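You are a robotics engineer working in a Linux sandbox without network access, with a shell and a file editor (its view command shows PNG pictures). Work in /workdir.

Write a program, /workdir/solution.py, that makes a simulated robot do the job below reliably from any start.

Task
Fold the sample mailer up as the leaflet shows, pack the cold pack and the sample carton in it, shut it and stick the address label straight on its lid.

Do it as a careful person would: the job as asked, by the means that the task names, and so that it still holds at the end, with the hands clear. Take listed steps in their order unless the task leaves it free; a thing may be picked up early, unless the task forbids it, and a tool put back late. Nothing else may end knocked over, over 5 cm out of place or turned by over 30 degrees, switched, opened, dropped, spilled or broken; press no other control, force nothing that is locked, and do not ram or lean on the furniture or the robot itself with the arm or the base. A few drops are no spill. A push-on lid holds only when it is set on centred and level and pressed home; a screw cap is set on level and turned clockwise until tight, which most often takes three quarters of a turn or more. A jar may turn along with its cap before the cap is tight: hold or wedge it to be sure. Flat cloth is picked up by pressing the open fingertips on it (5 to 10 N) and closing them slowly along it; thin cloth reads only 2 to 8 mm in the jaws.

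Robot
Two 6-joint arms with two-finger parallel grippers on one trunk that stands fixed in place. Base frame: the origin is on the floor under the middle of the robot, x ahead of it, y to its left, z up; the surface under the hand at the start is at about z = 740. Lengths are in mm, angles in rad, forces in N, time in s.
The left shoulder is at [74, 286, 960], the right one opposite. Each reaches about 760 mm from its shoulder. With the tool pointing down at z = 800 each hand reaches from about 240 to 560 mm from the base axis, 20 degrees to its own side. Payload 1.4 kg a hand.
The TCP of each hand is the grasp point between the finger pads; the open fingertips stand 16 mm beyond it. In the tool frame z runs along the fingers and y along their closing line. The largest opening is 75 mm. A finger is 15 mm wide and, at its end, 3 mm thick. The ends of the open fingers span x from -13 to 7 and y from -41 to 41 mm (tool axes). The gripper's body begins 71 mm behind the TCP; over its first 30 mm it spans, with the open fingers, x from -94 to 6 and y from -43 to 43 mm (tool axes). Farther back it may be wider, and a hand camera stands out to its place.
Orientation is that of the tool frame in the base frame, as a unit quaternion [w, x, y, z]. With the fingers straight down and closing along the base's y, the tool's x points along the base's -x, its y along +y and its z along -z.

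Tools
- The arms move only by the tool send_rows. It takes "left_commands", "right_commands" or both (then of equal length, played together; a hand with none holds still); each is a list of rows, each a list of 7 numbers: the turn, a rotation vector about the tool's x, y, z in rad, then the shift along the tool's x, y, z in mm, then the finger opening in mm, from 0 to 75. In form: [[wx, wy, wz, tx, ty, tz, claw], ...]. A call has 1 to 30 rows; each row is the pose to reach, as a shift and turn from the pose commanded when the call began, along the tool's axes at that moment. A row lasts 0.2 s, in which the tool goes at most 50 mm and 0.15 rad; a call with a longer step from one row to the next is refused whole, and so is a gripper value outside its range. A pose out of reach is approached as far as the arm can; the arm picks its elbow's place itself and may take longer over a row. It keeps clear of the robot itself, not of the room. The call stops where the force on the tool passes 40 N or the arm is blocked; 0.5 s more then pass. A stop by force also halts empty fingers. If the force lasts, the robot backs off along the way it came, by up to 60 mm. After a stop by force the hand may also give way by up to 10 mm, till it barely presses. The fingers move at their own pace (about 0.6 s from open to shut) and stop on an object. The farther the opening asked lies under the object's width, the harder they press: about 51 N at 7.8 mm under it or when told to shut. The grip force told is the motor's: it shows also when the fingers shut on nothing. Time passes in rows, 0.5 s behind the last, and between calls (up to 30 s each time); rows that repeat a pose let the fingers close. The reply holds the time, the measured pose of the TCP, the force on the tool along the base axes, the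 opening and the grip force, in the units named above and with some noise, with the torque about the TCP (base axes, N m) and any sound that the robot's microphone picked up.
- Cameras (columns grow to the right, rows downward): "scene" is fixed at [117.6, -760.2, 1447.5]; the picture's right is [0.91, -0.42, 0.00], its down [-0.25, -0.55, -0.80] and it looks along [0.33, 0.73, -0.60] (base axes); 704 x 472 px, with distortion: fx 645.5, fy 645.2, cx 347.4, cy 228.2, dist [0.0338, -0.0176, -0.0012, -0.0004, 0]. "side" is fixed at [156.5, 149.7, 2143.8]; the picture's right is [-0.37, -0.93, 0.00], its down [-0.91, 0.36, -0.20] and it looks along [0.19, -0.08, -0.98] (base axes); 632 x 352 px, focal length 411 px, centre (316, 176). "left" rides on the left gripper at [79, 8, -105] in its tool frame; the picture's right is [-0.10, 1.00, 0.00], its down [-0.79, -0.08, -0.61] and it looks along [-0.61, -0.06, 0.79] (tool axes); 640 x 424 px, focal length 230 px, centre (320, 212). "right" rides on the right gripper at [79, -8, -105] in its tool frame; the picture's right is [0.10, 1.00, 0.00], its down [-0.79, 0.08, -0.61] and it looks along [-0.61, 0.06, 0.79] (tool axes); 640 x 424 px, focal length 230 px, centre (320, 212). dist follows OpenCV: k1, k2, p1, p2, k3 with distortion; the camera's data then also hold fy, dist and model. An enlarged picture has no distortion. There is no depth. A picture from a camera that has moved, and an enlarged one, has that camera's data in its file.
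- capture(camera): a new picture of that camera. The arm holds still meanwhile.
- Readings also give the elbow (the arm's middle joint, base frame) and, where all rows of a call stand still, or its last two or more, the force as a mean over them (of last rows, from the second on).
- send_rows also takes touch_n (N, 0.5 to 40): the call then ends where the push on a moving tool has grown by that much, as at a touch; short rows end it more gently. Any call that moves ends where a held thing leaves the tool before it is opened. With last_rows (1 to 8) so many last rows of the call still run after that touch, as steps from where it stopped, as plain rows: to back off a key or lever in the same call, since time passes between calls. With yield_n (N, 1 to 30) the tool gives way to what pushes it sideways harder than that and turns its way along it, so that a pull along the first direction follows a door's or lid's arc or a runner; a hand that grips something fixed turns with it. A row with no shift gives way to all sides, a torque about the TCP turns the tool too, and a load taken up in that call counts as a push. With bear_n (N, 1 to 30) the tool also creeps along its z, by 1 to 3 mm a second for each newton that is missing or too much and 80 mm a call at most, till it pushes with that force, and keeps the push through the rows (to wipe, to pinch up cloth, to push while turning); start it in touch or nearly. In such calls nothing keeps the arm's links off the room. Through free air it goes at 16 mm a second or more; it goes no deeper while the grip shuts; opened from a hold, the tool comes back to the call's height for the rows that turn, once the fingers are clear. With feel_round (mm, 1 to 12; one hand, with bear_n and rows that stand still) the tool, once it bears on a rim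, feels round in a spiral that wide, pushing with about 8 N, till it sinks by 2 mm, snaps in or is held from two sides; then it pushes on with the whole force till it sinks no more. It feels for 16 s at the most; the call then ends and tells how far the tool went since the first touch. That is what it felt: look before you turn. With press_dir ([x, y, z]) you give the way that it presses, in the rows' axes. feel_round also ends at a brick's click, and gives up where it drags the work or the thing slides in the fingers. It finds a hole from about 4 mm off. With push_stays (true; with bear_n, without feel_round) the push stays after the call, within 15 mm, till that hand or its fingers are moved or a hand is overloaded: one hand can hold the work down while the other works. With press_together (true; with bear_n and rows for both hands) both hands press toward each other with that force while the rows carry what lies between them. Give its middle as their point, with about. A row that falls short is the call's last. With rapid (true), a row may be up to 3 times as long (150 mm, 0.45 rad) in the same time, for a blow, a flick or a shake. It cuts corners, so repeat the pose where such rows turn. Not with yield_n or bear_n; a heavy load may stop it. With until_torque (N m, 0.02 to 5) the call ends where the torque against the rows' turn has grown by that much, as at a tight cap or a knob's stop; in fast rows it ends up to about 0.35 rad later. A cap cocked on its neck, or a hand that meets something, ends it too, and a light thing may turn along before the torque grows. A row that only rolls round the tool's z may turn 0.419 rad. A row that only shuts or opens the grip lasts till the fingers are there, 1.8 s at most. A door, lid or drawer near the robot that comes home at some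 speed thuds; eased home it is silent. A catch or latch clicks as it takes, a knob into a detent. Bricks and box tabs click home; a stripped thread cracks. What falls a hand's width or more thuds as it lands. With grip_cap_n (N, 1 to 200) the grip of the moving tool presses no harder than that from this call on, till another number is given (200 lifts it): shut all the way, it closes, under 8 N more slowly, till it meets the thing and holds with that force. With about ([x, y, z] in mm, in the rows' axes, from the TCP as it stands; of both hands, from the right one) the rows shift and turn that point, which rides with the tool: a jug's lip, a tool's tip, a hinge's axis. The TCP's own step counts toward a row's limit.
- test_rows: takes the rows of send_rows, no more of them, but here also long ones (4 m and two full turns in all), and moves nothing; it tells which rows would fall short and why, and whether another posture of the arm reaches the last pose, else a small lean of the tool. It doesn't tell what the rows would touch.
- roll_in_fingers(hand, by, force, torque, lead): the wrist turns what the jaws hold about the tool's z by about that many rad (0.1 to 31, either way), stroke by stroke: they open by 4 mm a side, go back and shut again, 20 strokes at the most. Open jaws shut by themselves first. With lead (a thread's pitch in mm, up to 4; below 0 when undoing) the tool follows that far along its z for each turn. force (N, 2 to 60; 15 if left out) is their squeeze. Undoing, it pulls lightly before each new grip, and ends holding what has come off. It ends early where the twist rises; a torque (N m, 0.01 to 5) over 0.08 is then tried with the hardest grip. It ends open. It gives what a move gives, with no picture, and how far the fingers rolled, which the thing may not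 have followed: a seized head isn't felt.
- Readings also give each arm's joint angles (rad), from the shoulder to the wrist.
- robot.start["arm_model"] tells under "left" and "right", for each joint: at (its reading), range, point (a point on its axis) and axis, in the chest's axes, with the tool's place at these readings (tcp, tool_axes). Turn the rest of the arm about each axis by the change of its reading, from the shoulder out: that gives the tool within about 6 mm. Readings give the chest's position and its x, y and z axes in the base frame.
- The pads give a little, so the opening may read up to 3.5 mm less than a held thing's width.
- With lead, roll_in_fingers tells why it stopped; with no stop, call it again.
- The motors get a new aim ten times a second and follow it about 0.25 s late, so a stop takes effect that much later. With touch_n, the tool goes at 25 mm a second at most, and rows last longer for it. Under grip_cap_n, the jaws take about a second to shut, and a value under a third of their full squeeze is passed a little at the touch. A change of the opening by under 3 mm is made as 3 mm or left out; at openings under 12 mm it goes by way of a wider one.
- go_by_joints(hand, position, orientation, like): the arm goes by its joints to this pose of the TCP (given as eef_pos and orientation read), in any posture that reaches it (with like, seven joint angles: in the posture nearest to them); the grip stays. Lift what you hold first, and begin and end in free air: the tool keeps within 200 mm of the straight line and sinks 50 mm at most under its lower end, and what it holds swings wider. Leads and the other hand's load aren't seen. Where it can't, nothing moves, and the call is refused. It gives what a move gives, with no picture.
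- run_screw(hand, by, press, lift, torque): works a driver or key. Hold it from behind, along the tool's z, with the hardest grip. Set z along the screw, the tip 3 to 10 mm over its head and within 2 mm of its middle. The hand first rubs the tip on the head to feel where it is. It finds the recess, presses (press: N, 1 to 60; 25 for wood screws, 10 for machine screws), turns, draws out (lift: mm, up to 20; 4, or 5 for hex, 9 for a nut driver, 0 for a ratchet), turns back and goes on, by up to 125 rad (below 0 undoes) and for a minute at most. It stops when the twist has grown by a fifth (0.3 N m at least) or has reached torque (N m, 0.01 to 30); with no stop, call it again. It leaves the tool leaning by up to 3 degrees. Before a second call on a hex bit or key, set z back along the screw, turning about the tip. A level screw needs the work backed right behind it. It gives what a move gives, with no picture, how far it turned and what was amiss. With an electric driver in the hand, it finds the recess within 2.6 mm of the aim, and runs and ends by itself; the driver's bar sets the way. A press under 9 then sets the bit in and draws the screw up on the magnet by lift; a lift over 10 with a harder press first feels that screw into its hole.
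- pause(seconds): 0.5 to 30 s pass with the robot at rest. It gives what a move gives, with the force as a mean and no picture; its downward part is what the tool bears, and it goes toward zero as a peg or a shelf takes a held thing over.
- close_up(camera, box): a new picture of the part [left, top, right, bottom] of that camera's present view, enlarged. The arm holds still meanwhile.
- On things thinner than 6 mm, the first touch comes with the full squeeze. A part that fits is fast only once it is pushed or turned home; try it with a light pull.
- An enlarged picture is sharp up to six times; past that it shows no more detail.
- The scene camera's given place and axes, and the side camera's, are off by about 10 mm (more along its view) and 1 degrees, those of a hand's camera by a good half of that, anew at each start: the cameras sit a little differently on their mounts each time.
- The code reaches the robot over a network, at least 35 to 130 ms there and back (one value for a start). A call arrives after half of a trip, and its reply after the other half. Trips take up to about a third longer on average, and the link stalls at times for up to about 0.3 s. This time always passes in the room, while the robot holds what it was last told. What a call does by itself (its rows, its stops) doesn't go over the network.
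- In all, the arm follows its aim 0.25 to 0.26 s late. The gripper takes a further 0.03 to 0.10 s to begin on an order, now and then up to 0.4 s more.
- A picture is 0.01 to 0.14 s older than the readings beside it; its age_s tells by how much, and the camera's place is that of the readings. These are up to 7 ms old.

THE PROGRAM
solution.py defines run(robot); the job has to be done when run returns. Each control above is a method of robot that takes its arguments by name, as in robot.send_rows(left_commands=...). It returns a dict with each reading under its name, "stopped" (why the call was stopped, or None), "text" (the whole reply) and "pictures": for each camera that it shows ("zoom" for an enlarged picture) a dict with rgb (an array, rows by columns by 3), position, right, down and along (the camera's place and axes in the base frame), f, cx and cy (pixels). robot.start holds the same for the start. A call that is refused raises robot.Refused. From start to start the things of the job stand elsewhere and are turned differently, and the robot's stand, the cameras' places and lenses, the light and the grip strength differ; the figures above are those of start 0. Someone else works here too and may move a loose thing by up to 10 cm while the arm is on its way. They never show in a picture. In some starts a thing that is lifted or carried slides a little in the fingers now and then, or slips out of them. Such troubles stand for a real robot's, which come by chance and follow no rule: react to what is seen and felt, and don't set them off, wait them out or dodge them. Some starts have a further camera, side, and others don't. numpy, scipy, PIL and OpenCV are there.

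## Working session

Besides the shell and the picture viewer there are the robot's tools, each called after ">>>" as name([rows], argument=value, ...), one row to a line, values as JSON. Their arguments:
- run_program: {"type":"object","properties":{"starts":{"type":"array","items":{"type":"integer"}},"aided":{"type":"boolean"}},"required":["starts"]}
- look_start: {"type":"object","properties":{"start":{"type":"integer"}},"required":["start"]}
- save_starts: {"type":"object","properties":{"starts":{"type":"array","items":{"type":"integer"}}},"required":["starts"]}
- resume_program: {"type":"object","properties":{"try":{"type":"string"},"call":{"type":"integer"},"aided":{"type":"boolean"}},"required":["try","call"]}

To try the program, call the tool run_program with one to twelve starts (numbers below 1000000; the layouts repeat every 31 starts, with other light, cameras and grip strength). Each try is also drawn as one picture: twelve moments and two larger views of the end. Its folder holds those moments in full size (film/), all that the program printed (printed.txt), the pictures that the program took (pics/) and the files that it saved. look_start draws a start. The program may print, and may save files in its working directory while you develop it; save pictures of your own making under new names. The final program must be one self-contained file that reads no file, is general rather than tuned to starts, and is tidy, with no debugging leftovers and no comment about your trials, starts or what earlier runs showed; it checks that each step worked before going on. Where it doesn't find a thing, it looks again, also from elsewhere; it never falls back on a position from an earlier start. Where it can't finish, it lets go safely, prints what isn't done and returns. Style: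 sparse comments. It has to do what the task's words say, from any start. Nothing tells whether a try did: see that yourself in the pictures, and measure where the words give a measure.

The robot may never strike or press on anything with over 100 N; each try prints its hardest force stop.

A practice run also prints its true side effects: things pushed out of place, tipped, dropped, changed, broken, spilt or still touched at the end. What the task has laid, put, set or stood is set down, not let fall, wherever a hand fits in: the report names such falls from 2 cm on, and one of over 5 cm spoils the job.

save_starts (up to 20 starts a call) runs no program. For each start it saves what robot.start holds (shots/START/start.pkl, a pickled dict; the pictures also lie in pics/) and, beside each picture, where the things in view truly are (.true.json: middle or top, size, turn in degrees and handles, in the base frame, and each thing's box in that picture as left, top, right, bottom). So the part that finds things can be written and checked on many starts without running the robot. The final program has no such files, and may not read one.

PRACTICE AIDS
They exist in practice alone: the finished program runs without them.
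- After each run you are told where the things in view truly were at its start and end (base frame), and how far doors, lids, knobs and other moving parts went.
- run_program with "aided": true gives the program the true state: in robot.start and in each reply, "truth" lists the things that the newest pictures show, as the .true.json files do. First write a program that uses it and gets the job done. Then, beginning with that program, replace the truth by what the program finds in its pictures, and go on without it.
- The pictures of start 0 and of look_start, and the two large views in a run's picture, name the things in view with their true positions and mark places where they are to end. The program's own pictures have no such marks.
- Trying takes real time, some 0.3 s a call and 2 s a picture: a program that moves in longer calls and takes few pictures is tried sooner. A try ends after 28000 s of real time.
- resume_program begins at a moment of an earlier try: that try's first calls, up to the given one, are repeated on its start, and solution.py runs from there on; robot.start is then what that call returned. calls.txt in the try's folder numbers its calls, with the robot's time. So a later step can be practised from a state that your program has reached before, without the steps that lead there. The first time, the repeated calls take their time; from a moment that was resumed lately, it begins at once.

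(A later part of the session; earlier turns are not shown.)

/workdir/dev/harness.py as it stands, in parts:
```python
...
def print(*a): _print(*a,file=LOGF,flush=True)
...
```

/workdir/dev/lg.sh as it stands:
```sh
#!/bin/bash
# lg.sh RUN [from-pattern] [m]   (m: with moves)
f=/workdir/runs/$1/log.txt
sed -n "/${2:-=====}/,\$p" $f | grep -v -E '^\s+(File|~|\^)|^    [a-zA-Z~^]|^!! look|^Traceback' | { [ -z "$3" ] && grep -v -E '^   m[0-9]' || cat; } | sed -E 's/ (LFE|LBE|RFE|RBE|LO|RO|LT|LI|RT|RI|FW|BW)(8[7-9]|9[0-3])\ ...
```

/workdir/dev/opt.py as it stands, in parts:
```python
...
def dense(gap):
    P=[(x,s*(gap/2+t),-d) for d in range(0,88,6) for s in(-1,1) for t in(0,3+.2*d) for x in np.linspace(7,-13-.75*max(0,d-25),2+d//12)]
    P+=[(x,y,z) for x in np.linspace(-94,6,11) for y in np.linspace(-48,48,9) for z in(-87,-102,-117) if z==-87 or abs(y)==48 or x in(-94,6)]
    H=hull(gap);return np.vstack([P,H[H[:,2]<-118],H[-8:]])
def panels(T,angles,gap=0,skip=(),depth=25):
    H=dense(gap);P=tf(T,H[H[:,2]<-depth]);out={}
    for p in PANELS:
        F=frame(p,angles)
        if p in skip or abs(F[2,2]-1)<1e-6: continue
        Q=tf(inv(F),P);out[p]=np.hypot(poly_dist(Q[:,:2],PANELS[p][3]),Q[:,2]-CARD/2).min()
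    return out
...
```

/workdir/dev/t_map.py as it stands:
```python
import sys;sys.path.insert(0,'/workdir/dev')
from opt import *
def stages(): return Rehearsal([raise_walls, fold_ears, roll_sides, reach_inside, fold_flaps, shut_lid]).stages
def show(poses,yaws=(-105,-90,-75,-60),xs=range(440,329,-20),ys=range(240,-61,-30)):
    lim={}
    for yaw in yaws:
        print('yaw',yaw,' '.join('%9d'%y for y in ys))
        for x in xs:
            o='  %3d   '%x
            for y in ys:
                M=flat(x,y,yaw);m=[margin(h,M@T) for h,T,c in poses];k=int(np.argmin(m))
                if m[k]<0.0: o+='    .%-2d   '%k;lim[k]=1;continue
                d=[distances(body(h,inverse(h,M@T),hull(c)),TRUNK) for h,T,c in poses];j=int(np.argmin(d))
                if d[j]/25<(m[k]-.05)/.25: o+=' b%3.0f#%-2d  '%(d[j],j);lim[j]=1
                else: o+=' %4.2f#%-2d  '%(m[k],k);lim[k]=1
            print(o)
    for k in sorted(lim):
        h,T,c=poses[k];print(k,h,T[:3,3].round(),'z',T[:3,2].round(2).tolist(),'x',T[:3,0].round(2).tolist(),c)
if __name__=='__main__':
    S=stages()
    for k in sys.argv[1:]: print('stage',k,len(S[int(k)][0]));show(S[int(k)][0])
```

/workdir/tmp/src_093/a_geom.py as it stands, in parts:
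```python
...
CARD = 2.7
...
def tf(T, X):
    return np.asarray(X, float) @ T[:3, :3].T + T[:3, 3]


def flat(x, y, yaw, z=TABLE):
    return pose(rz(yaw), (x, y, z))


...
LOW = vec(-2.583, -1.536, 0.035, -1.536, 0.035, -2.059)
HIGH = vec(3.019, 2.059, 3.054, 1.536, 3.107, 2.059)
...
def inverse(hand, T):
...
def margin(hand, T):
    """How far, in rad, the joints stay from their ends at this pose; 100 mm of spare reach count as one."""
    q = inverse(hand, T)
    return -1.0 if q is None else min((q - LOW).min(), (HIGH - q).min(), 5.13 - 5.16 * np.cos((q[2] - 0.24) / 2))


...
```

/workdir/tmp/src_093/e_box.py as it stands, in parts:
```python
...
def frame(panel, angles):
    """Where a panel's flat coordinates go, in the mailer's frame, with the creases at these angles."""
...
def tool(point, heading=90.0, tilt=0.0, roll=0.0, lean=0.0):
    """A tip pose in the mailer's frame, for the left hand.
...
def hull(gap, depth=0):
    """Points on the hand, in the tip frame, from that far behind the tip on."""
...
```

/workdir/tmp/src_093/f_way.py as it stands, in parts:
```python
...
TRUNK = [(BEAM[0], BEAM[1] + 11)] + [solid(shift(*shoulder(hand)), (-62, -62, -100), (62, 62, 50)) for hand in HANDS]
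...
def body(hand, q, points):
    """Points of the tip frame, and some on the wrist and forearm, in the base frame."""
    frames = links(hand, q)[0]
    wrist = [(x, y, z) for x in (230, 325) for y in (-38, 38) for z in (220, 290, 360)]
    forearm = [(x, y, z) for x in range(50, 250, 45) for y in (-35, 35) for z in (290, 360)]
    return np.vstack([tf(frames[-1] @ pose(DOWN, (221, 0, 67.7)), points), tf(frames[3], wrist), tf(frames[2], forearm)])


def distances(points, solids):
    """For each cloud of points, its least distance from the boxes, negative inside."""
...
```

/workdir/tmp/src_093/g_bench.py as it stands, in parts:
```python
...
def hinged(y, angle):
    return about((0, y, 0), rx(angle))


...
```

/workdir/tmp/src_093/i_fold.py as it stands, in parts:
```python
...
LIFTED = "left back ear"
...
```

```bash
cd /workdir; cat > tmp/t2.py <<'E'
import sys;sys.path.insert(0,'/workdir/dev')
from t_map import *
S=stages()
for k in (2,3,4,5,6):
    print('stage',k,len(S[k][0]));show(S[k][0],(-100,-90,-78),range(460,339,-30),range(240,-61,-50))
E
python tmp/t2.py
```

```text
stage 2 17
yaw -100       240       190       140        90        40       -10       -60
  460       .2        .2        .2        .2        .2        .2        .2    
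  430       .2        .2        .2        .2        .2        .2        .2    
  400       .2        .2        .2        .2        .2        .2        .2    
  370       .2        .2        .2        .2        .2        .2     b -1#14  
  340       .2        .2        .2        .2        .10    b-22#14   b-22#14  
yaw -90       240       190       140        90        40       -10       -60
  460       .2        .2        .2        .2        .2        .2     0.03#2   
  430       .2        .2        .2        .2        .2     0.10#2    0.30#10  
  400       .2        .2        .2        .2     0.01#10   b 13#12   b 13#12  
  370       .2        .2        .2        .10    b-10#14   b-10#14   b-10#14  
  340       .2        .2        .10       .10    b-32#13   b-32#13   b-32#13  
yaw -78       240       190       140        90        40       -10       -60
  460       .0        .2        .2     0.19#2    0.30#10   0.31#10   0.35#10  
  430       .2        .2        .10    b 14#12   b 14#12   b 14#12   b 14#12  
  400       .2        .2        .10    b -5#12   b -5#12   b -5#12   b -5#12  
  370       .2        .10       .13    b-24#13   b-24#13   b-24#13   b-24#13  
  340       .2        .10       .13       .13    b-40#14   b-40#14   b-40#14  
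0 right [184.   0.  48.] z [-0.22, 0.22, -0.95] x [-0.02, -0.98, -0.22] 0
2 left [-186.  118.   48.] z [0.94, 0.08, -0.33] x [0.09, -1.0, -0.0] 0
10 left [-206.   96.  120.] z [0.94, 0.08, -0.33] x [0.09, -1.0, -0.0] 0
12 left [ -89. -125.   77.] z [0.59, 0.3, -0.75] x [-0.81, 0.22, -0.54] 38
13 left [ -66. -113.   47.] z [0.59, 0.3, -0.75] x [-0.81, 0.22, -0.54] 38
14 left [ -42. -101.   17.] z [0.59, 0.3, -0.75] x [-0.81, 0.22, -0.54] 38
stage 3 28
yaw -100       240       190       140        90        40       -10       -60
  460       .27    0.10#27   0.26#27   0.42#27   0.58#27   0.58#1    0.45#1   
  430       .27    0.08#27   0.26#27   b 36#15   b 36#14   b 36#14   b 36#15  
  400       .27    0.07#27   b  6#14   b  6#14   b  6#15   b  6#14   b  6#14  
  370       .27    b-24#15   b-24#15   b-24#15   b-24#15   b-24#15   b-24#15  
  340       .27    b-41#15   b-41#15   b-41#15   b-41#15   b-41#15   b-41#15  
yaw -90       240       190       140        90        40       -10       -60
  460       .1        .3     0.01#3    0.08#1    0.03#1       .1        .1    
  430       .3     0.17#3    0.30#3    0.38#1    0.33#1    0.24#1    0.09#1   
  400    0.09#27   0.28#27   b 38#15   b 38#15   b 38#15   b 38#15   0.32#1   
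  370    0.04#27   b  8#15   b  8#15   b  8#15   b  8#15   b  8#15   b  8#15  
  340       .27    b-22#15   b-22#15   b-22#15   b-22#15   b-22#15   b-22#15  
yaw -78       240       190       140        90        40       -10       -60
  460       .1        .1        .1        .1        .1        .1        .1    
  430       .1        .1        .1        .1        .1        .1        .1    
  400       .1        .1        .1        .1        .1        .1        .1    
  370       .1        .3     0.12#1    0.15#1    0.14#1    0.08#1       .1    
  340    0.08#3    b 23#15   b 23#15   b 23#15   b 23#15   0.28#1    0.10#1   
1 right [167.  91.  78.] z [-0.82, 0.0, -0.57] x [0.15, -0.97, -0.21] 0
3 right [118.  91.  14.] z [-0.82, 0.0, -0.57] x [0.15, -0.97, -0.21] 0
14 right [142. -93.  47.] z [-0.7, -0.12, -0.71] x [0.23, -0.97, -0.06] 0
15 right [114. -98.  18.] z [-0.7, -0.12, -0.71] x [0.23, -0.97, -0.06] 0
27 left [-86. -58.  94.] z [0.59, -0.01, -0.81] x [-0.81, -0.01, -0.59] 38
stage 4 43
yaw -100       240       190       140        90        40       -10       -60
  460       .1        .1        .1        .1        .1        .1        .1    
  430       .1        .1        .1        .1        .1        .1        .1    
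  400       .1        .1        .1        .1        .1        .1        .1    
  370       .1        .1        .1        .1     0.07#1    b  3#28   b  3#28  
  340       .1        .1        .1     b -9#28   b -9#28   b -9#28   b -9#28  
yaw -90       240       190       140        90        40       -10       -60
  460       .1        .1        .1        .1        .1        .1        .1    
  430       .1        .1        .1        .1     0.09#1    0.21#1    0.28#1   
  400       .1        .1        .1     0.18#1    b 19#28   b 19#28   b 19#28  
  370       .1        .1     b -2#28   b -2#28   b -2#28   b -2#28   b -2#28  
  340       .1        .1     b-23#28   b-23#28   b-23#28   b-23#28   b-23#28  
yaw -78       240       190       140        90        40       -10       -60
  460       .1        .1     0.14#1    0.38#1    0.58#1    0.60#1    0.47#42  
  430       .1     0.05#1    b 29#14   b 29#14   b 29#14   b 29#14   b 29#14  
  400       .1     b -1#14   b -1#14   b -1#14   b -1#14   b -1#14   b -1#14  
  370       .1     b-30#15   b-30#15   b-30#15   b-30#15   b-30#15   b-30#15  
  340    b-32#16   b-41#15   b-41#15   b-41#15   b-41#15   b-41#15   b-41#15  
1 left [-164.   99.   65.] z [0.82, 0.0, -0.57] x [-0.15, -0.97, -0.21] 0
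14 left [-142.  -93.   47.] z [0.7, -0.12, -0.71] x [-0.23, -0.97, -0.06] 0
15 left [-114.  -98.   18.] z [0.7, -0.12, -0.71] x [-0.23, -0.97, -0.06] 0
16 left [-127.  -76.   18.] z [0.7, -0.12, -0.71] x [-0.23, -0.97, -0.06] 0
28 left [-85. -39.  90.] z [0.0, 0.64, -0.77] x [-0.0, -0.77, -0.64] 32
42 right [ 86. -58.  94.] z [-0.59, -0.01, -0.81] x [0.81, -0.01, -0.59] 38
stage 5 15
yaw -100       240       190       140        90        40       -10       -60
  460       .12       .13    0.32#13   0.66#1    0.68#2    0.72#4    0.72#1   
  430       .12    0.12#13   0.52#13   0.53#1    b 49#1    b 49#1    b 49#1   
  400       .13    b 19#1    b 19#1    b 19#1    b 19#1    b 19#1    b 19#1   
  370    b-11#1    b-11#1    b-11#1    b-11#1    b-11#1    b-11#1    b-11#1   
  340    b-35#2    b-35#2    b-35#2    b-35#2    b-35#2    b-35#2    b-35#2   
yaw -90       240       190       140        90        40       -10       -60
  460       .12       .13    0.31#13   0.66#13   0.76#1    0.71#1    0.69#1   
  430       .12    0.13#13   0.51#13   0.81#14   0.75#1    0.71#1    0.69#1   
  400       .13    0.31#13   b 59#14   b 59#14   b 59#14   b 59#14   b 59#14  
  370    0.04#13   b 30#14   b 30#14   b 30#14   b 30#14   b 30#14   b 30#14  
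  340    b 13#0    b 13#1    b 13#1    b 13#4    b 13#0    b 13#5    b 13#6   
yaw -78       240       190       140        90        40       -10       -60
  460       .12       .12    0.25#13   0.58#13   0.70#1    0.68#1    0.61#1   
  430       .12    0.09#13   0.46#13   0.73#1    0.70#1    0.68#1    0.68#4   
  400       .12    0.28#13   b 54#0    b 54#0    b 54#0    b 54#0    b 54#0   
  370    0.03#13   b 24#0    b 24#0    b 24#0    b 24#0    b 24#0    b 24#0   
  340    b -6#0    b -6#0    b -6#0    b -6#0    b -6#0    b -6#0    b -6#0   
0 left [-85. -12.   6.] z [0.0, 0.33, -0.95] x [-0.0, -0.95, -0.33] 0
1 right [235. -12.  51.] z [-0.68, 0.33, -0.66] x [-0.23, -0.95, -0.23] 0
2 right [233. -12.   6.] z [-0.68, 0.33, -0.66] x [-0.23, -0.95, -0.23] 0
4 right [198. -12.  23.] z [-0.68, 0.33, -0.66] x [-0.23, -0.95, -0.23] 0
5 right [183. -12.  60.] z [-0.67, 0.33, -0.67] x [-0.23, -0.95, -0.23] 0
6 right [150. -12.  80.] z [-0.67, 0.33, -0.67] x [-0.23, -0.95, -0.23] 0
12 right [ 68. -12.  28.] z [-0.1, 0.33, -0.94] x [-0.03, -0.95, -0.32] 44
13 right [ 80. -12.  18.] z [0.0, 0.33, -0.95] x [0.0, -0.95, -0.33] 20
14 right [ 85. -36.  77.] z [0.0, 0.33, -0.95] x [0.0, -0.95, -0.33] 30
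stage 6 70
yaw -100       240       190       140        90        40       -10       -60
  460       .5        .5        .5        .47       .47       .47       .47   
  430       .5        .5        .43       .56       .47       .47       .47   
  400       .5        .5        .43    0.09#56   0.05#56      .47       .47   
  370       .5        .5        .43    0.08#43   0.14#56   0.09#56      .47   
  340       .5        .43       .43    0.04#43   b 10#8    b 10#8    0.08#47  
yaw -90       240       190       140        90        40       -10       -60
  460       .5        .5        .5        .47       .47       .47       .47   
  430       .5        .5     0.03#5    0.08#56   0.02#47      .47       .47   
  400       .5        .5     0.12#43   0.17#56   0.14#56   0.05#47      .47   
  370       .5        .5     0.04#43   0.24#56   0.23#56   0.18#47   0.02#47  
  340       .5        .43       .43    b 13#0    b 13#0    b 13#0       .12   
yaw -78       240       190       140        90        40       -10       -60
  460       .5        .5        .5        .12       .12       .12       .12   
  430       .5        .5     0.01#12      .12       .12       .12       .12   
  400       .5        .5     0.23#5    0.26#12      .12       .12       .12   
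  370       .5        .5     b 16#1    b 16#1    0.12#12      .12       .12   
  340       .5        .43    b -6#0    b -6#0    b -6#0       .12       .12   
0 left [-85. -12.   6.] z [0.0, 0.33, -0.95] x [-0.0, -0.95, -0.33] 0
1 left [-85. -36.  77.] z [0.0, 0.33, -0.95] x [-0.0, -0.95, -0.33] 30
5 right [ 82.  -2. 112.] z [0.0, 0.21, -0.98] x [1.0, 0.0, 0.0] 0
8 left [35.  5. 11.] z [0.17, 0.48, -0.86] x [0.09, -0.87, -0.48] 60
12 right [151.  70. 154.] z [-0.94, -0.02, -0.34] x [0.34, -0.07, -0.94] 40
43 left [-151.   58.  137.] z [0.91, 0.23, -0.34] x [-0.33, -0.08, -0.94] 75
47 left [-34.  37. 212.] z [0.24, 0.0, -0.97] x [-0.97, 0.0, -0.24] 75
56 left [-30. -22. 156.] z [0.23, -0.27, -0.94] x [-0.97, 0.0, -0.24] 75
```

```bash
cd /workdir; dev/lg.sh 092_start5 '===== 6' m | sed -E 's/ dq.*//' | cut -c1-200 | head -64; grep -h -E "sight .* (pick|find) (cold|sample)" runs/093_start21/log.txt runs/093_start3/log.txt runs/088_*/log.txt runs/09[012]*/log.txt | grep -B1 pick
```

```text
===== 6 packing
 m449 find r [-542 -104 200] lag [0 2 1] F [0 0 0] g60
 m450 find l [-390 200 119] lag [2 -1 2] F [0 0 0] g60
 sight 451 find cold pack (605 478 45.9) true (605 480 45.9) z749 tilt 0
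 m452 pick l [-412 262 43] lag [-2 -1 1] F [0 0 0] g75
 sight 456 pick cold pack (601 473 45.9) true (605 480 45.9) z749 tilt 0
 m457 pick l [-407 258 3] lag [-1 -1 -2] F [0 0 0] g75
 m461 pick l [-407 258 3] lag [0 0 -1] F [0 0 0] g54
 m462 pick l [-407 258 15] lag [-4 2 3] F [0 0 0] g54
 m463 bring_over l [35 1 95] lag [-1 6 1] F [0 0 0] g54
 look 466 lies_still le sc si share 0.82 moved (-0.2 0.2 -0.1) err (-1.0 -0.4 -0.1) |
 sight 467 pack cold pack none true (342 36 -1.1) z838 tilt 11
 m468 pack l [35 5 35] lag [1 7 3] F [0 0 0] g54
 m472 pack l [35 10 11] lag [-3 4 -2] F [0 0 0] g54
 m473 pack l [35 -7 105] lag [-5 -5 -5] F [0 0 0] g59
 m474 lying_inside l [9 -25 135] lag [-1 0 -2] F [0 0 0] g75
 look 477 lies_still le sc si share 0.86 moved (0.4 3.7 0.2) err (-0.6 -0.1 -0.3) |
 m478 lying_inside l [9 -25 135] lag [-2 -3 -2] F [0 0 0] g75
 sight 479 lying_inside cold pack (350 34 -2.4) true (351 33 -1.1) z752 tilt 0
 m480 find l [-353 96 120] lag [2 -2 0] F [0 0 0] g60
 sight 481 find sample carton (480 432 -76.6) true (480 432 102.9) z749 tilt 0
 m482 pick l [-366 135 44] lag [1 1 -1] F [0 0 0] g75
 sight 486 pick sample carton (480 431 103.4) true (480 432 102.9) z749 tilt 0
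 m487 pick l [-364 135 4] lag [0 -5 -2] F [0 0 0] g75
 m491 pick l [-364 135 4] lag [1 -1 -2] F [0 0 0] g51
 m492 pick l [-364 135 16] lag [-1 0 4] F [0 0 0] g51
 m493 bring_over l [-30 1 93] lag [-2 0 -1] F [0 0 0] g51
 look 496 lies_still le sc si share 0.89 moved (0.4 3.7 0.2) err (-0.6 0.0 -0.3) |
 sight 497 pack sample carton none true (337 99 -2.1) z837 tilt 7
 m498 pack l [-30 5 33] lag [-2 -1 -1] F [0 0 0] g51
 m502 pack l [-30 10 9] lag [-1 3 -2] F [0 0 0] g51
 m503 pack l [-30 -7 103] lag [-2 -3 -2] F [0 0 0] g58
 m504 lying_inside l [9 -25 135] lag [1 2 1] F [0 0 0] g75
 look 507 lies_still le sc si share 0.87 moved (0.5 3.6 0.2) err (-0.5 -0.1 -0.3) |
 m508 lying_inside l [9 -25 135] lag [1 1 0] F [0 0 0] g75
 sight 509 lying_inside sample carton (343 101 179.4) true (342 101 -2.1) z752 tilt 0
CK 7 call 509 pics 166
===== 7 folding the lid's flaps
> fold_flaps 509
 m510 hold_lid r [-151 62 154] lag [1 0 2] F [0 0 0] g40
 look 514 lies_still share 0.84 moved (1.3 3.9 0.5) err (0.4 0.1 -0.0) |
 m515 hold_lid r [-62 61 122] lag [2 2 0] F [0 0 0] g40
 m516 hold_lid r [-62 61 122] lag [-1 -2 -2] F [0 0 0] g2
 m517 lookout l [-101 -7 215] lag [-1 -1 -5] F [0 0 0] g60
 look 521 hold_lid share 0.86 moved (-1.4 3.4 -0.2) err (-0.9 -0.3 -0.0) |
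> fold_flap 521 left tuck
 m522 fold_flap l [-105 111 237] lag [0 1 2] F [0 0 0] g75
 m523 fold_flap l [-63 127 215] lag [1 -1 -3] F [0 0 0] g75
 m524 fold_flap l [-50 50 164] lag [2 -3 2] F [0 2 -5] g52
 m525 fold_flap l [-50 50 159] lag [2 -4 2] F [0 2 -4] g49
 gaps 48.6 2.2
> release_flap 525 left tuck
 m526 release_flap l [-109 60 237] lag [1 -4 0] F [0 0 0] g75
 gaps 74.8 2.2
 m527 lookout l [-101 -7 215] lag [0 2 -1] F [0 0 0] g60
 look 531 fold_flaps share 0.87 moved (-3.2 -2.0 0.3) err (-0.3 -0.1 0.0) | TK72
> fold_flap 531 left left wing
 m532 fold_flap l [-173 107 133] lag [2 -1 2] F [0 0 0] g75
 m533 fold_flap l [-128 123 116] lag [0 1 1] F [0 0 0] g75
 m534 fold_flap l [-39 54 117] lag [2 2 1] F [0 0 0] g23
 m535 fold_flap l [-35 57 116] lag [4 -1 1] F [0 0 0] g7
 gaps 7.0 2.2
 m536 fold_flaps r [-156 60 154] lag [-1 -5 0] F [0 0 0] g40
 look 540 fold_flaps share 0.88 moved (5.1 2.9 1.9) err (-0.4 -0.4 -0.4) | TK66 LW172
  sight 573 find cold pack (559 489 -27.3) true (559 489 152.9) z749 tilt 0
  sight 578 pick cold pack (554 490 -27.3) true (559 489 152.9) z749 tilt 0
--
  sight 584 find cold pack (506 401 -19.5) true (506 401 159.9) z749 tilt 0
  sight 589 pick cold pack (499 403 -19.5) true (506 401 159.9) z749 tilt 0
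  sight 636 find cold pack (507 406 -19.0) true (508 405 160.9) z749 tilt 0
  sight 641 pick cold pack (501 409 -19.0) true (508 405 160.9) z749 tilt 0
  sight 702 find cold pack (510 409 -19.2) true (511 409 160.9) z749 tilt 0
  sight 707 pick cold pack (506 412 -19.2) true (511 409 160.9) z749 tilt 0
--
  sight 444 find cold pack (275 238 -82.8) true (278 238 -83.2) z749 tilt 0
  sight 448 pick cold pack (277 241 -82.8) true (278 238 -83.2) z749 tilt 0
--
  sight 468 find cold pack (325 258 -72.4) true (328 258 -72.2) z749 tilt 0
  sight 473 pick cold pack (325 262 -72.4) true (328 258 -72.2) z749 tilt 0
--
  sight 439 find cold pack (439 527 -74.1) true (441 527 105.2) z749 tilt 0
  sight 444 pick cold pack (441 522 105.9) true (441 527 105.2) z749 tilt 0
  sight 464 find sample carton (325 491 30.5) true (325 491 30.2) z749 tilt 0
  sight 467 pick sample carton (322 491 30.5) true (325 491 30.2) z749 tilt 0
--
  sight 503 find cold pack (504 384 -3.1) true (505 384 177.8) z749 tilt 0
  sight 507 pick cold pack (498 385 -3.1) true (505 384 177.8) z749 tilt 0
--
  sight 451 find cold pack (281 344 -54.7) true (281 343 -55.0) z749 tilt 0
  sight 455 pick cold pack (280 348 -55.3) true (281 343 -55.0) z749 tilt 0
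  sight 477 find sample carton (478 355 43.4) true (479 358 -136.0) z749 tilt 0
  sight 480 pick sample carton (475 352 43.4) true (479 358 -136.0) z749 tilt 0
--
  sight 451 find cold pack (605 478 45.9) true (605 480 45.9) z749 tilt 0
  sight 456 pick cold pack (601 473 45.9) true (605 480 45.9) z749 tilt 0
  sight 481 find sample carton (480 432 -76.6) true (480 432 102.9) z749 tilt 0
  sight 486 pick sample carton (480 431 103.4) true (480 432 102.9) z749 tilt 0
```

```bash
cd /workdir; sed -n 150,269p src/c_vis.py; cat src/e_fit.py
```

```text
        n = (view.pixels(tf(CM, P + D)) - u) @ [[0, -1], [1, 0]]
        n *= (np.sign(np.sum(n * (view.pixels(tf(CM, P + N)) - u), 1)) / (np.linalg.norm(n, axis=1) + 1e-9))[:, None]
        s = np.arange(-reach - 3, reach + 3.01, 0.5)
        a, c = (sample(image, u[:, None] + n[:, None] * s[:, None]) for image in (red, tint))
        drop = (a[:, 4:-8] - a[:, 8:-4]) * (c[:, :-12] > 0.15 * a[:, :-12])
        s = s[6:-6]
        k = np.argmax(drop * (1 - 0.3 * abs(s) / reach), 1)
        ok = view.inside(u, 4) & (drop[rows, k] > np.maximum(10, 0.2 * a[rows, k])) & (k > 0) & (k < len(s) - 1)
        if ok.sum() < 30:
            return CM, None, 0
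        k = np.clip(k, 1, len(s) - 2)
        before, peak, after = drop[rows, k - 1], drop[rows, k], drop[rows, k + 1]
        found = u + n * (s[k] + 0.25 * np.clip((before - after) / np.minimum(before - 2 * peak + after, -1e-3), -2, 2))[:, None]
        for _ in range(5):
            def misses(v):
                return np.sum((view.pixels(tf(CM @ twist(v), P[ok])) - found[ok]) * n[ok], 1)
            r = misses(np.zeros(6))
            J = np.stack([(misses(e * 1e-4) - r) / 1e-4 for e in np.eye(6)], 1)
            w = 1 / (1 + (6 * r / reach) ** 2) ** 2
            A = J.T @ (J * w[:, None])
            CM = CM @ twist(-np.linalg.solve(A + np.diag([100] * 3 + [1e-3] * 3) * reach, J.T @ (w * r)))
    return CM, A, int(np.sum(abs(r) < 0.8))


def find_blank(view, near):
    """The flat blank in a hand's picture: its pose in the camera's frame and that fit's weights, else None."""
    fits = [fit_blank(view, search_blank([view], near)[1]), fit_blank(view, near, (12, 8, 5, 3, 3))]
    CM, A, matched = max(fits, key=lambda fit: fit[2])
    return (CM, A) if matched >= 110 else None


def levelled(T):
    middle = tf(T, (0, 40, 0))
    return flat(*middle[:2], yaw_of(T)) @ shift(0, -40, 0)


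def finger_ends(gap):
    return np.array([(5.5, s * (gap / 2 + 1.6), -0.8) for s in (-1, 1)])


def find_finger_ends(view, mount):
    """The pixels of the two open fingers' ends where they stand out against card, else None."""
    found, card = [], view.mask("card")
    for u, v in np.round(view.pixels(tf(inv(mount), finger_ends(view.gap)))).astype(int):
        window = np.s_[v - 24:v + 24, u - 22:u + 22]
        red = cv2.resize(view.rgb[window][..., 0], None, fx=6, fy=6, interpolation=cv2.INTER_CUBIC)
        bright = np.median(red[np.kron(card[window], np.ones((6, 6))) > 0]) if card[window].mean() > 0.55 else 0
        _, labels, stats, _ = cv2.connectedComponentsWithStats((red < (bright + np.percentile(red, 3)) / 2).astype(np.uint8))
        reaching = [k for k in range(1, len(stats)) if stats[k, 1] + stats[k, 3] == len(red) and stats[k, 3] > 40]
        if len(reaching) != 1 or stats[reaching[0], 1] < 18:
            return None
        top = stats[reaching[0], 1]
        if not 6 < np.sum(labels[top + 9] == reaching[0]) < 32:
            return None
        column = np.nonzero(labels[top + 6] == reaching[0])[0].mean()
        found.append(((column + 0.5) / 6 - 0.5 + u - 22, top / 6 - 0.5 + v - 24))
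    return np.array(found)



# Each loose thing: its colour, its length and width, and the height of its middle over the table.
THINGS = {"cold pack": ("blue", 100, 54, 9), "sample carton": ("white", 96, 52, 9.5), "address label": ("white", 90, 44, 76)}


def corners_of(name):
    _, length, width, height = THINGS[name]
    return np.array([(*p, z) for p in rectangle(-length / 2, length / 2, -width / 2, width / 2) for z in (-1, 1)]) * (1, 1, height % 76)


def bounds(points):
    """The smallest rectangle round points: its pose, with x along it, and its sides."""
    middle, sides, angle = cv2.minAreaRect(np.float32(points))
    return flat(*middle, wrap(angle + 90 * (sides[1] > sides[0]), 180), 0), np.sort(sides)[::-1]


def sighting(view, name, near=None):
    """The pose of the patch with the thing's colour and size: in the plane of near, else on its side of the table."""
    colour, _, _, height = THINGS[name]
    plane = shift(0, 0, TABLE + height) if near is None else near
    region = (-90, 90, -70, 70) if near is not None else (150, 820, -620, -20) if height > 50 else (150, 820, -60, 760)
    grid, eye = table_grid(*region, 1, 0), tf(inv(plane), view.pose[:3, 3])
    pixels, disc = view.project(tf(plane, grid)), cv2.getStructuringElement(cv2.MORPH_ELLIPSE, (13, 13))
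    for level in (0.52, 0.7):
        mask = (sample(view.mask(colour, level), pixels) > 0.5).astype(np.uint8)
        mask = cv2.morphologyEx(cv2.morphologyEx(mask, cv2.MORPH_CLOSE, disc), cv2.MORPH_OPEN, disc)
        for contour in cv2.findContours(mask, cv2.RETR_EXTERNAL, cv2.CHAIN_APPROX_SIMPLE)[0]:
            seen, sides = bounds(contour[:, 0] + grid[0, 0, :2])
            T = seen
            for _ in range(3):
                X = tf(T, corners_of(name))
                drawn = tf(inv(seen), eye + (X - eye) * eye[2] / (eye[2] - X[:, 2:]))[:, :2]
                top, whole = [np.array([P.min(0), P.max(0)]) for P in (drawn[1::2], drawn)]
                least, most = np.ptp(top, axis=0), np.ptp(whole, axis=0)
                lit = np.clip((sides - least) / (most - least + 0.1), 0, 1)
                T = T @ shift(*-(top + lit * (whole - top)).mean(0), 0)
            slack = 4 + 1.5 * np.linalg.norm(T[:3, 3] - eye) / view.focal[0]
            if max(*(least * (0.95, 1) - sides), *(sides - most)) < slack and cv2.contourArea(cv2.convexHull(contour)) > 0.8 * sides.prod():
                return plane @ T
    return None


def find_straight_edge(views, images, region, length, turn):
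    """How clearly, and where, the images rise along the base's x over a straight stretch of the table's plane."""
    grid = table_grid(*region, 4, TABLE)
    total, count = 0, 0
    for view, image in zip(views, images):
        near, far = view.project(grid - (7, 0, 0)), view.project(grid + (7, 0, 0))
        shown = view.open() * (1 - cv2.dilate(view.mask("card"), np.ones((3, 3))))
        weight = (sample(shown, near) * sample(shown, far) > 0.99) * (tf(inv(view.pose), grid)[..., 2] > 50)
        total, count = total + weight * np.clip(sample(image, far) - sample(image, near), -1, 1), count + weight
    return match(total / (count + 0.5), grid, rectangle(-4, 4, -length / 2, length / 2), np.arange(-turn, turn + 1, 1.5))


def find_leaflet(views):
    return find_straight_edge(views, [v.mask("white") for v in views], (570, 900, -500, 600), 400, 21)


def find_table_edge(views):
    darkness = [-4 * np.log(cv2.GaussianBlur(v.rgb.mean(-1, dtype=np.float32), (0, 0), 1) + 5) for v in views]
    return find_straight_edge(views, darkness, (130, 350, -450, 550), 900, 6)


# ---------------------------------------------------------------- finding the partly folded mailer

CREASES = list(PANELS)[1:]


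def lineage(panel):
    return [] if panel is None else [panel] + lineage(PANELS[panel][0])


def panel_rim(outline):
    """Points on an outline, each with its outward direction."""
    P, D = edge_points([outline], 5)
    return P, np.c_[D[:, 1], -D[:, 0]] * np.sign(cv2.contourArea(np.float32(outline), True))


RIMS = [panel_rim(outline) for *_, outline in PANELS.values()]
CHARTS = [cv2.fillPoly(np.zeros((640, 640), np.uint8), [np.int32(np.round((outline + 320) * 16))], 1, shift=4) for *_, outline in PANELS.values()]
MOVES = np.array([[crease in lineage(panel) for crease in CREASES] for panel in PANELS])


class Outlines:
    """The edges of the mailer's panels that a picture should show, and what it does show across them."""

    def __init__(self, view):
        rgb = cv2.GaussianBlur(view.rgb.astype(np.float32), (0, 0), 0.8)
        self.view, self.red, self.tint = view, rgb[..., 0].copy(), rgb[..., 0] - rgb[..., 2]
        self.card, self.open = view.mask("card"), view.open()

    def expect(self, frames):
        """The edges' points, the directions across them, their panels, and which of them have no card behind."""
        eye, parts = self.view.pose[:3, 3], []
        for k, (F, (P, N)) in enumerate(zip(frames, RIMS)):
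            e = tf(inv(F), eye)
            facing = np.sum((e[:2] - P) * N, 1) > 0
            X, side = np.c_[P, CARD * (facing != (e[2] > CARD / 2))], np.c_[N, 0 * facing]
            across = np.cross(X - e, np.c_[-N[:, 1], N[:, 0], 0 * facing])
            across /= np.linalg.norm(across, axis=1)[:, None]
            across *= np.sign(np.sum(across * (side + (0, 0, 1) * (X[:, 2:] - CARD / 2)), 1))[:, None]
            parts.append((tf(F, X), across @ F[:3, :3].T, np.full(len(P), k)))
        X, N, panel = map(np.concatenate, zip(*parts))
        shown = sample(self.open, self.view.project(X)) > 0.99
        X, N, panel = X[shown], N[shown], panel[shown]
        probes, behind = np.stack([X, X + 3 * N]), []
        for F, chart in zip(frames, CHARTS):
            e, ray = tf(inv(F), eye), (probes - eye) @ F[:3, :3]
            t = (CARD / 2 - e[2]) / (ray[..., 2] + 1e-9)
            cell = np.clip(e[:2] + t[..., None] * ray[..., :2] + 320.5, 0, 639).astype(int)
            behind.append(np.where((t > 0) & (chart[cell[..., 1], cell[..., 0]] > 0), (t - 1) * np.linalg.norm(ray, axis=-1), np.inf))
        behind = np.array(behind)
        behind[panel, :, np.arange(len(X))] = np.inf
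        depth, ground = behind[:, 1].min(0), behind[:, 1].argmin(0)
        normals = np.array([F[:3, 2] for F in frames])
        marked = (depth > 10) | (abs(np.sum(normals[panel] * normals[ground], 1)) < 0.85)
        kept = (behind[:, 0].min(0) > -4) & (depth > -5) & marked
        return X[kept], N[kept], panel[kept], np.isinf(depth[kept])

    def find(self, X, N, outer, reach):
        """For each point, how far across its edge the picture has one, and how clear that is (0 to 1)."""
        s = np.arange(-reach - 3, reach + 3.01, 0.5)
        u = self.view.project(X)
        pixels = u[:, None] + (self.view.project(X + N) - u)[:, None] * s[:, None]
        red, tint, card, free = (sample(image, pixels) for image in (self.red, self.tint, self.card, self.open))
        s, rows = s[6:-6], np.arange(len(X))
        silhouette = (tint[:, 4:-8] - tint[:, 8:-4]) * card[:, :-12] * (1 - card[:, 12:]) / (0.4 * tint.max(1, keepdims=True) + 8)
        shading = abs(red[:, 4:-8] - red[:, 8:-4]) * card[:, :-12] / (0.3 * red.max(1, keepdims=True) + 8)
        drop = np.where(outer[:, None], silhouette, shading) * (free[:, 12:] > 0.99)
        k = np.clip(np.argmax(drop * (1 - 0.4 * abs(s) / reach), 1), 1, len(s) - 2)
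        before, peak, after = drop[rows, k - 1], drop[rows, k], drop[rows, k + 1]
        offset = s[k] + 0.25 * np.clip((before - after) / np.minimum(before - 2 * peak + after, -1e-3), -2, 2)
        return offset, np.clip(1.5 * peak - 0.2, 0, 1) * np.where(outer, 1, 0.6)


def frames_of(M, angles):
    return [M @ frame(panel, angles) for panel in PANELS]


def mailer_points(M, angles):
    """Points on the rims and in the middles of all panels."""
    flat_points = [np.vstack([P[::3], P.mean(0)]) for P, _ in RIMS]
    return np.vstack([tf(F, np.c_[P, 0 * P[:, 0]]) for F, P in zip(frames_of(M, angles), flat_points)])


def search_place(pictures, M, angles, reach, turn):
    """The place near M at which the silhouette fits the card's colour best."""
    steps = np.arange(-reach, reach + 1, 5.0)
    shifts = np.array([(x, y, 0) for x in steps for y in steps])
    edges, options = [], []
    for picture in pictures:
        X, N, _, outer = picture.expect(frames_of(M, angles))
        every = slice(None, None, 1 + int(outer.sum() / 120))
        if outer.any():
            edges.append((picture, tf(inv(M), np.stack([X - 4 * N, X + 4 * N])[:, outer][:, every])))
    for yaw in np.arange(-turn, turn + 1, 3.0):
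        T, scores = M @ pose(rz(yaw)), -np.linalg.norm(shifts, axis=1) / 50 - abs(yaw) / 20
        for picture, probes in edges:
            inside, outside = sample(picture.card, picture.view.project(tf(T, probes)[:, None] + shifts[:, None]))
            scores = scores + np.sum(inside * (1 - outside), 1)
        options.append((scores.max(), shift(*shifts[scores.argmax()]) @ T))
    return best(options)[1]


def search_angle(pictures, M, angles, crease):
    """The angle of a crease at which the edges that move with it are seen best."""
    tried, scores = angles.get(crease, 0) + np.arange(-100, 101, 3.0), []
    tried = tried[(tried > -25) & (tried < 150)]
    for angle in tried:
        frames, score = frames_of(M, {**angles, crease: angle}), -abs(angle - angles.get(crease, 0)) / 25
        for picture in pictures:
            X, N, panel, outer = picture.expect(frames)
            own = MOVES[panel, CREASES.index(crease)]
            if own.any():
                score += np.sum(picture.find(X[own], N[own], outer[own], 2)[1] - np.where(outer[own], 0.35, 0.17))
        scores.append(score)
    return tried[np.argmax(scores)]


def refine(pictures, M, angles, spreads, reaches):
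    """Fits place and angles to the edges; also gives the share of the silhouette that then lies on one."""
    start, count = vec(*[angles.get(c, 0) for c in CREASES]), len(CREASES)
    stiffness = np.r_[1e-4, 1e-4, 1e-3, 1 / spreads ** 2, np.full(3 * len(pictures), 1.0)]
    x = np.zeros(len(stiffness))
    for reach in reaches:
        now = flat(*(M[:2, 3] + x[:2]), yaw_of(M) + x[2])
        frames = frames_of(now, dict(zip(CREASES, start + x[3:3 + count])))
        pivots = np.array([tf(F, (*p, CARD / 2)) for F, (_, p, _, _) in zip(frames, PANELS.values())])[1:]
        axes = np.array([F[:3, :3] @ (d[1], -d[0], 0) for F, (_, _, d, _) in zip(frames, PANELS.values())])[1:]
        rows = []
        for k, picture in enumerate(pictures):
            X, N, panel, outer = picture.expect(frames)
            if len(X):
                own = slice(3 + count + 3 * k, 6 + count + 3 * k)
                J = np.zeros((len(X), len(x)))
                J[:, :2], J[:, own] = N[:, :2], N
                J[:, 2] = np.radians(np.cross(X - now[:3, 3], N)[:, 2])
                J[:, 3:3 + count] = np.radians(np.sum(np.cross(X[:, None] - pivots, N[:, None]) * axes, -1)) * MOVES[panel]
                rows.append((J, *picture.find(X + x[own], N, outer, reach), outer))
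        if not rows:
            return M, angles, 0
        J, offset, clear, outer = map(np.concatenate, zip(*rows))
        step = np.zeros(len(x))
        for softness in (0.6, 0.35, 0.25, 0.25):
            w = 0.3 * clear / (1 + ((offset - J @ step) / (softness * reach + 0.3)) ** 2) ** 2
            step = np.linalg.solve(J.T @ (J * w[:, None]) + np.diag(stiffness), J.T @ (w * offset) - stiffness * x)
        x = x + step
    share = np.sum(outer & (clear > 0.2) & (abs(offset - J @ step) < 1.5)) / (outer.sum() + 20)
    return flat(*(M[:2, 3] + x[:2]), yaw_of(M) + x[2]), dict(zip(CREASES, start + x[3:3 + count])), share


def fit_mailer(views, M, angles, loose, far=False):
    """The mailer's place and angles, of which the loose ones may be far off, and how well they fit (0 to 1)."""
    pictures = [Outlines(view) for view in views]
    if angles["back"] > 20 and angles["left outer"] < 45:
        loose = {"front", "back", *loose}
    spreads = vec(*[15 if crease in loose else 5 for crease in CREASES])
    M = search_place(pictures, M, angles, *((125, 36) if far else (30, 9)))
    M, rough, _ = refine(pictures, M, angles, spreads, (8, 6, 4))
    for crease in sorted(loose, key=lambda c: (len(lineage(c)), c)):
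        rough[crease] = search_angle(pictures, M, {**rough, crease: angles.get(crease, 0)}, crease)
    return refine(pictures, M, {**angles, **{c: rough[c] for c in ("front", "back", *loose)}}, spreads, (8, 6, 4, 3, 2, 2))
```

```bash
cd /workdir; cat > tmp/t2.py <<'E'
import sys;sys.path.insert(0,'/workdir/dev')
from t_map import *
np.set_printoptions(precision=2)
def eg(front,ear,head=-5): return hinged(-59, front) @ frame(LIFTED, {LIFTED: ear}) @ tool((-99, 92, CARD / 2), head, 90, 90)
for M in (flat(400,60,-78),flat(360,0,-90)):
  for ear in (32,24,18):
    for head in (-5,5,15):
        o=''
        for f in (0,78):
            T=eg(f,ear if f else 32,head);q=inverse('left',M@T)
            o+=' f%d %s m%.2f b%.0f'%(f,q,margin('left',M@T),distances(body('left',q,hull(0)),TRUNK)) if q is not None else ' none'
        d=panels(eg(0,ear,head),{'left outer':0.01},0,depth=40)
        print(ear,head,o,{k:round(v) for k,v in d.items()})
print(LOW,HIGH)
E
python tmp/t2.py
```

```text
32 -5  f0 [-0.08  1.06  1.5   0.53  0.56  0.11] m0.52 b180 f78 [ 0.12  0.    3.04 -1.22  0.88  0.02] m0.02 b-6 {}
32 5  f0 [-0.08  0.92  1.82  0.05  0.6   0.36] m0.56 b160 f78 [ 0.11  0.58  3.1  -2.08  0.88  0.16] m-0.54 b-13 {}
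32 15  f0 [-0.08  0.85  2.07 -0.4   0.68  0.58] m0.65 b143 f78 [ 0.11  1.12  3.02 -2.76  0.93  0.29] m-1.22 b-25 {}
24 -5  f0 [-0.08  1.06  1.5   0.53  0.56  0.11] m0.52 b180 f78 [ 0.02  0.09  2.97 -1.21  0.65 -0.04] m0.09 b17 {}
24 5  f0 [-0.08  0.92  1.82  0.05  0.6   0.36] m0.56 b160 f78 [-0.    0.61  3.02 -2.05  0.64  0.19] m-0.52 b12 {}
24 15  f0 [-0.08  0.85  2.07 -0.4   0.68  0.58] m0.65 b143 f78 [-0.    1.08  2.93 -2.71  0.69  0.41] m-1.17 b-39 {}
18 -5  f0 [-0.08  1.06  1.5   0.53  0.56  0.11] m0.52 b180 f78 [-0.03  0.15  2.9  -1.16  0.49 -0.08] m0.15 b33 {}
18 5  f0 [-0.08  0.92  1.82  0.05  0.6   0.36] m0.56 b160 f78 [-0.06  0.64  2.94 -2.05  0.48  0.24] m-0.52 b12 {}
18 15  f0 [-0.08  0.85  2.07 -0.4   0.68  0.58] m0.65 b143 f78 [-0.06  1.07  2.84 -2.71  0.54  0.53] m-1.18 b-19 {}
32 -5  f0 [0.12 1.12 1.38 0.63 0.56 0.08] m0.52 b186 f78 [ 0.28  0.05  2.98 -1.19  0.83 -0.  ] m0.07 b1 {}
32 5  f0 [0.11 0.96 1.72 0.13 0.59 0.33] m0.56 b164 f78 [ 0.26  0.53  3.04 -1.97  0.82  0.15] m-0.44 b-6 {}
32 15  f0 [ 0.11  0.88  1.99 -0.32  0.67  0.56] m0.63 b144 f78 [ 0.26  1.03  2.98 -2.63  0.86  0.31] m-1.09 b-26 {}
24 -5  f0 [0.12 1.12 1.38 0.63 0.56 0.08] m0.52 b186 f78 [ 0.19  0.13  2.9  -1.16  0.61 -0.06] m0.15 b25 {}
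24 5  f0 [0.11 0.96 1.72 0.13 0.59 0.33] m0.56 b164 f78 [ 0.16  0.58  2.96 -1.96  0.59  0.19] m-0.43 b21 {}
24 15  f0 [ 0.11  0.88  1.99 -0.32  0.67  0.56] m0.63 b144 f78 [ 0.16  1.01  2.88 -2.61  0.64  0.43] m-1.07 b-31 {}
18 -5  f0 [0.12 1.12 1.38 0.63 0.56 0.08] m0.52 b186 f78 [ 0.14  0.19  2.83 -1.1   0.46 -0.11] m0.22 b44 {}
18 5  f0 [0.11 0.96 1.72 0.13 0.59 0.33] m0.56 b164 f78 [ 0.12  0.62  2.88 -1.98  0.44  0.24] m-0.44 b12 {}
18 15  f0 [ 0.11  0.88  1.99 -0.32  0.67  0.56] m0.63 b144 f78 [ 0.11  1.02  2.78 -2.64  0.51  0.56] m-1.10 b-3 {}
[-2.58 -1.54  0.04 -1.54  0.04 -2.06] [3.02 2.06 3.05 1.54 3.11 2.06]
```

```bash
cd /workdir; cat > tmp/t2.py <<'E'
import sys;sys.path.insert(0,'/workdir/dev')
from t_map import *
np.set_printoptions(precision=2)
def eg(front,ear,head=-5,back=0): return hinged(-59, front) @ frame(LIFTED, {LIFTED: ear,'back':back}) @ tool((-99, 92, CARD / 2), head, 90, 90)
for ear in (32,24,18):
    H=tf(eg(0,ear),dense(0));H=H[H[:,0]<-150];print(ear,'lowest',H[:,2].min().round(),'over side wall',H[(H[:,1]<62)&(H[:,0]>-235)][:,2].min().round())
for head,ear in ((-5,32),(-5,20),(-10,20)):
    print('=====',head,ear)
    show([('left',eg(0,32,head),0),('left',eg(60,ear+4,head),0),('left',eg(78,ear,head),0),('left',eg(0,32,head,44),0)],(-90,-82,-75),range(440,339,-25),range(140,-41,-30))
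E
python tmp/t2.py
```

```text
32 lowest 10.0 over side wall 52.0
24 lowest -5.0 over side wall 35.0
18 lowest -16.0 over side wall 22.0
===== -5 32
yaw -90       140       110        80        50        20       -10       -40
  440       .0        .0        .0        .0        .0        .0        .0    
  415       .0        .0     0.06#0    0.13#0    0.19#0    0.23#0    0.25#0   
  390    0.11#0    0.21#0    0.20#2    0.18#2    0.18#2    0.20#2    0.23#2   
  365    0.18#2    b 14#2    0.11#2    0.08#2    0.08#2    0.10#2    0.14#2   
  340    0.17#2    0.13#2    b-16#2       .2        .2     b -5#2    0.06#2   
yaw -82       140       110        80        50        20       -10       -40
  440    0.04#0    0.16#0    0.24#2    0.23#2    0.25#2    0.28#2    0.32#2   
  415    0.22#2    0.17#2    0.14#2    0.13#2    0.15#2    0.18#2    0.23#2   
  390    b  3#2    b -1#2    0.04#2    0.04#2    b -2#2    0.09#2    0.15#2   
  365    b -2#2       .2        .2        .2        .2     0.01#2    0.06#2   
  340    b-14#2       .2        .2        .2        .2        .2        .2    
yaw -75       140       110        80        50        20       -10       -40
  440    0.16#2    0.13#2    0.12#2    0.13#2    0.16#2    0.21#2    0.27#2   
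  415    b -4#2    b -2#2    0.03#2    b -4#2    b  2#2    0.12#2    0.18#2   
  390       .2        .2        .2        .2        .2     0.04#2    0.11#2   
  365       .2        .2        .2        .2        .2        .2     b-10#2   
  340       .2        .2        .2        .2        .2        .2        .2    
0 left [-97.  92.   9.] z [0.84, -0.09, -0.53] x [-0.07, -1.0, 0.05] 0
2 left [-97. -36. 150.] z [0.84, 0.5, -0.2] x [-0.07, -0.25, -0.96] 0
===== -5 20
yaw -90       140       110        80        50        20       -10       -40
  440       .0        .0        .0        .0        .0        .0        .0    
  415       .0        .0     0.06#0    0.13#0    0.19#0    0.23#0    0.25#0   
  390    0.11#0    0.12#2    0.18#2    0.27#2    0.32#2    0.32#2    0.34#2   
  365    0.06#2    0.12#2    0.17#2    0.25#2    0.22#2    0.22#2    0.24#2   
  340       .2     0.13#2    0.15#2    0.16#2    0.12#2    0.12#2    0.15#2   
yaw -82       140       110        80        50        20       -10       -40
  440    0.04#0    0.16#0    0.27#0    0.36#0    0.36#2    0.36#2    0.34#2   
  415    0.15#2    0.23#2    0.29#2    0.26#2    0.26#2    0.28#2    0.29#2   
  390    0.13#2    0.21#2    0.19#2    0.16#2    0.16#2    0.18#2    0.22#2   
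  365    0.12#2    0.18#2    0.10#2    0.07#2    0.06#2    0.08#2    0.12#2   
  340    0.13#2    0.15#2    b-15#2       .2        .2        .2     0.04#2   
yaw -75       140       110        80        50        20       -10       -40
  440    0.28#2    0.27#2    0.24#2    0.23#2    0.25#2    0.25#2    0.25#2   
  415    0.24#2    0.17#2    0.14#2    0.13#2    0.15#2    0.18#2    0.19#2   
  390    b 11#2    b  1#2    0.05#2    0.04#2    0.05#2    0.08#2    0.14#2   
  365    0.14#2    b-11#2       .2        .2        .2        .2     0.05#2   
  340    b-13#2       .2        .2        .2        .2        .2        .2    
0 left [-97.  92.   9.] z [0.84, -0.09, -0.53] x [-0.07, -1.0, 0.05] 0
2 left [-98. -34. 149.] z [0.94, 0.32, -0.16] x [-0.08, -0.24, -0.97] 0
===== -10 20
yaw -90       140       110        80        50        20       -10       -40
  440       .0        .0        .0        .0        .0        .0        .0    
  415       .0        .0        .0        .0        .0        .0        .0    
  390       .0        .0     0.05#0    0.12#0    0.17#0    0.21#0    0.23#0   
  365    0.03#0    0.16#0    0.24#2    0.32#2    0.29#2    0.28#2    0.30#2   
  340    0.14#2    0.21#2    0.23#2    0.25#2    0.20#2    0.19#2    0.21#2   
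yaw -82       140       110        80        50        20       -10       -40
  440       .0        .0        .0     0.08#0    0.15#0    0.20#0    0.24#0   
  415    0.03#0    0.14#0    0.24#0    0.33#0    0.32#2    0.33#2    0.36#2   
  390    0.22#2    0.27#2    0.28#2    0.23#2    0.22#2    0.24#2    0.27#2   
  365    0.21#2    0.26#2    0.19#2    0.14#2    0.13#2    0.14#2    0.18#2   
  340    b 10#2    b 10#2    0.12#2    b -7#2    b-13#2    b -4#2    0.09#2   
yaw -75       140       110        80        50        20       -10       -40
  440    0.17#0    0.30#0    0.30#2    0.29#2    0.30#2    0.33#2    0.37#2   
  415    0.31#2    0.25#2    0.21#2    0.20#2    0.20#2    0.23#2    0.28#2   
  390    0.27#2    0.17#2    0.12#2    0.10#2    0.11#2    0.14#2    0.19#2   
  365    b 10#2    b  4#2    b-13#2    b-16#2    b-10#2    0.05#2    0.10#2   
  340    b-15#2    b-15#2       .2        .2        .2        .2     b-15#2   
0 left [-97.  92.   9.] z [0.84, -0.17, -0.52] x [-0.15, -0.98, 0.09] 0
2 left [-98. -34. 149.] z [0.93, 0.29, -0.24] x [-0.16, -0.26, -0.95] 0
```

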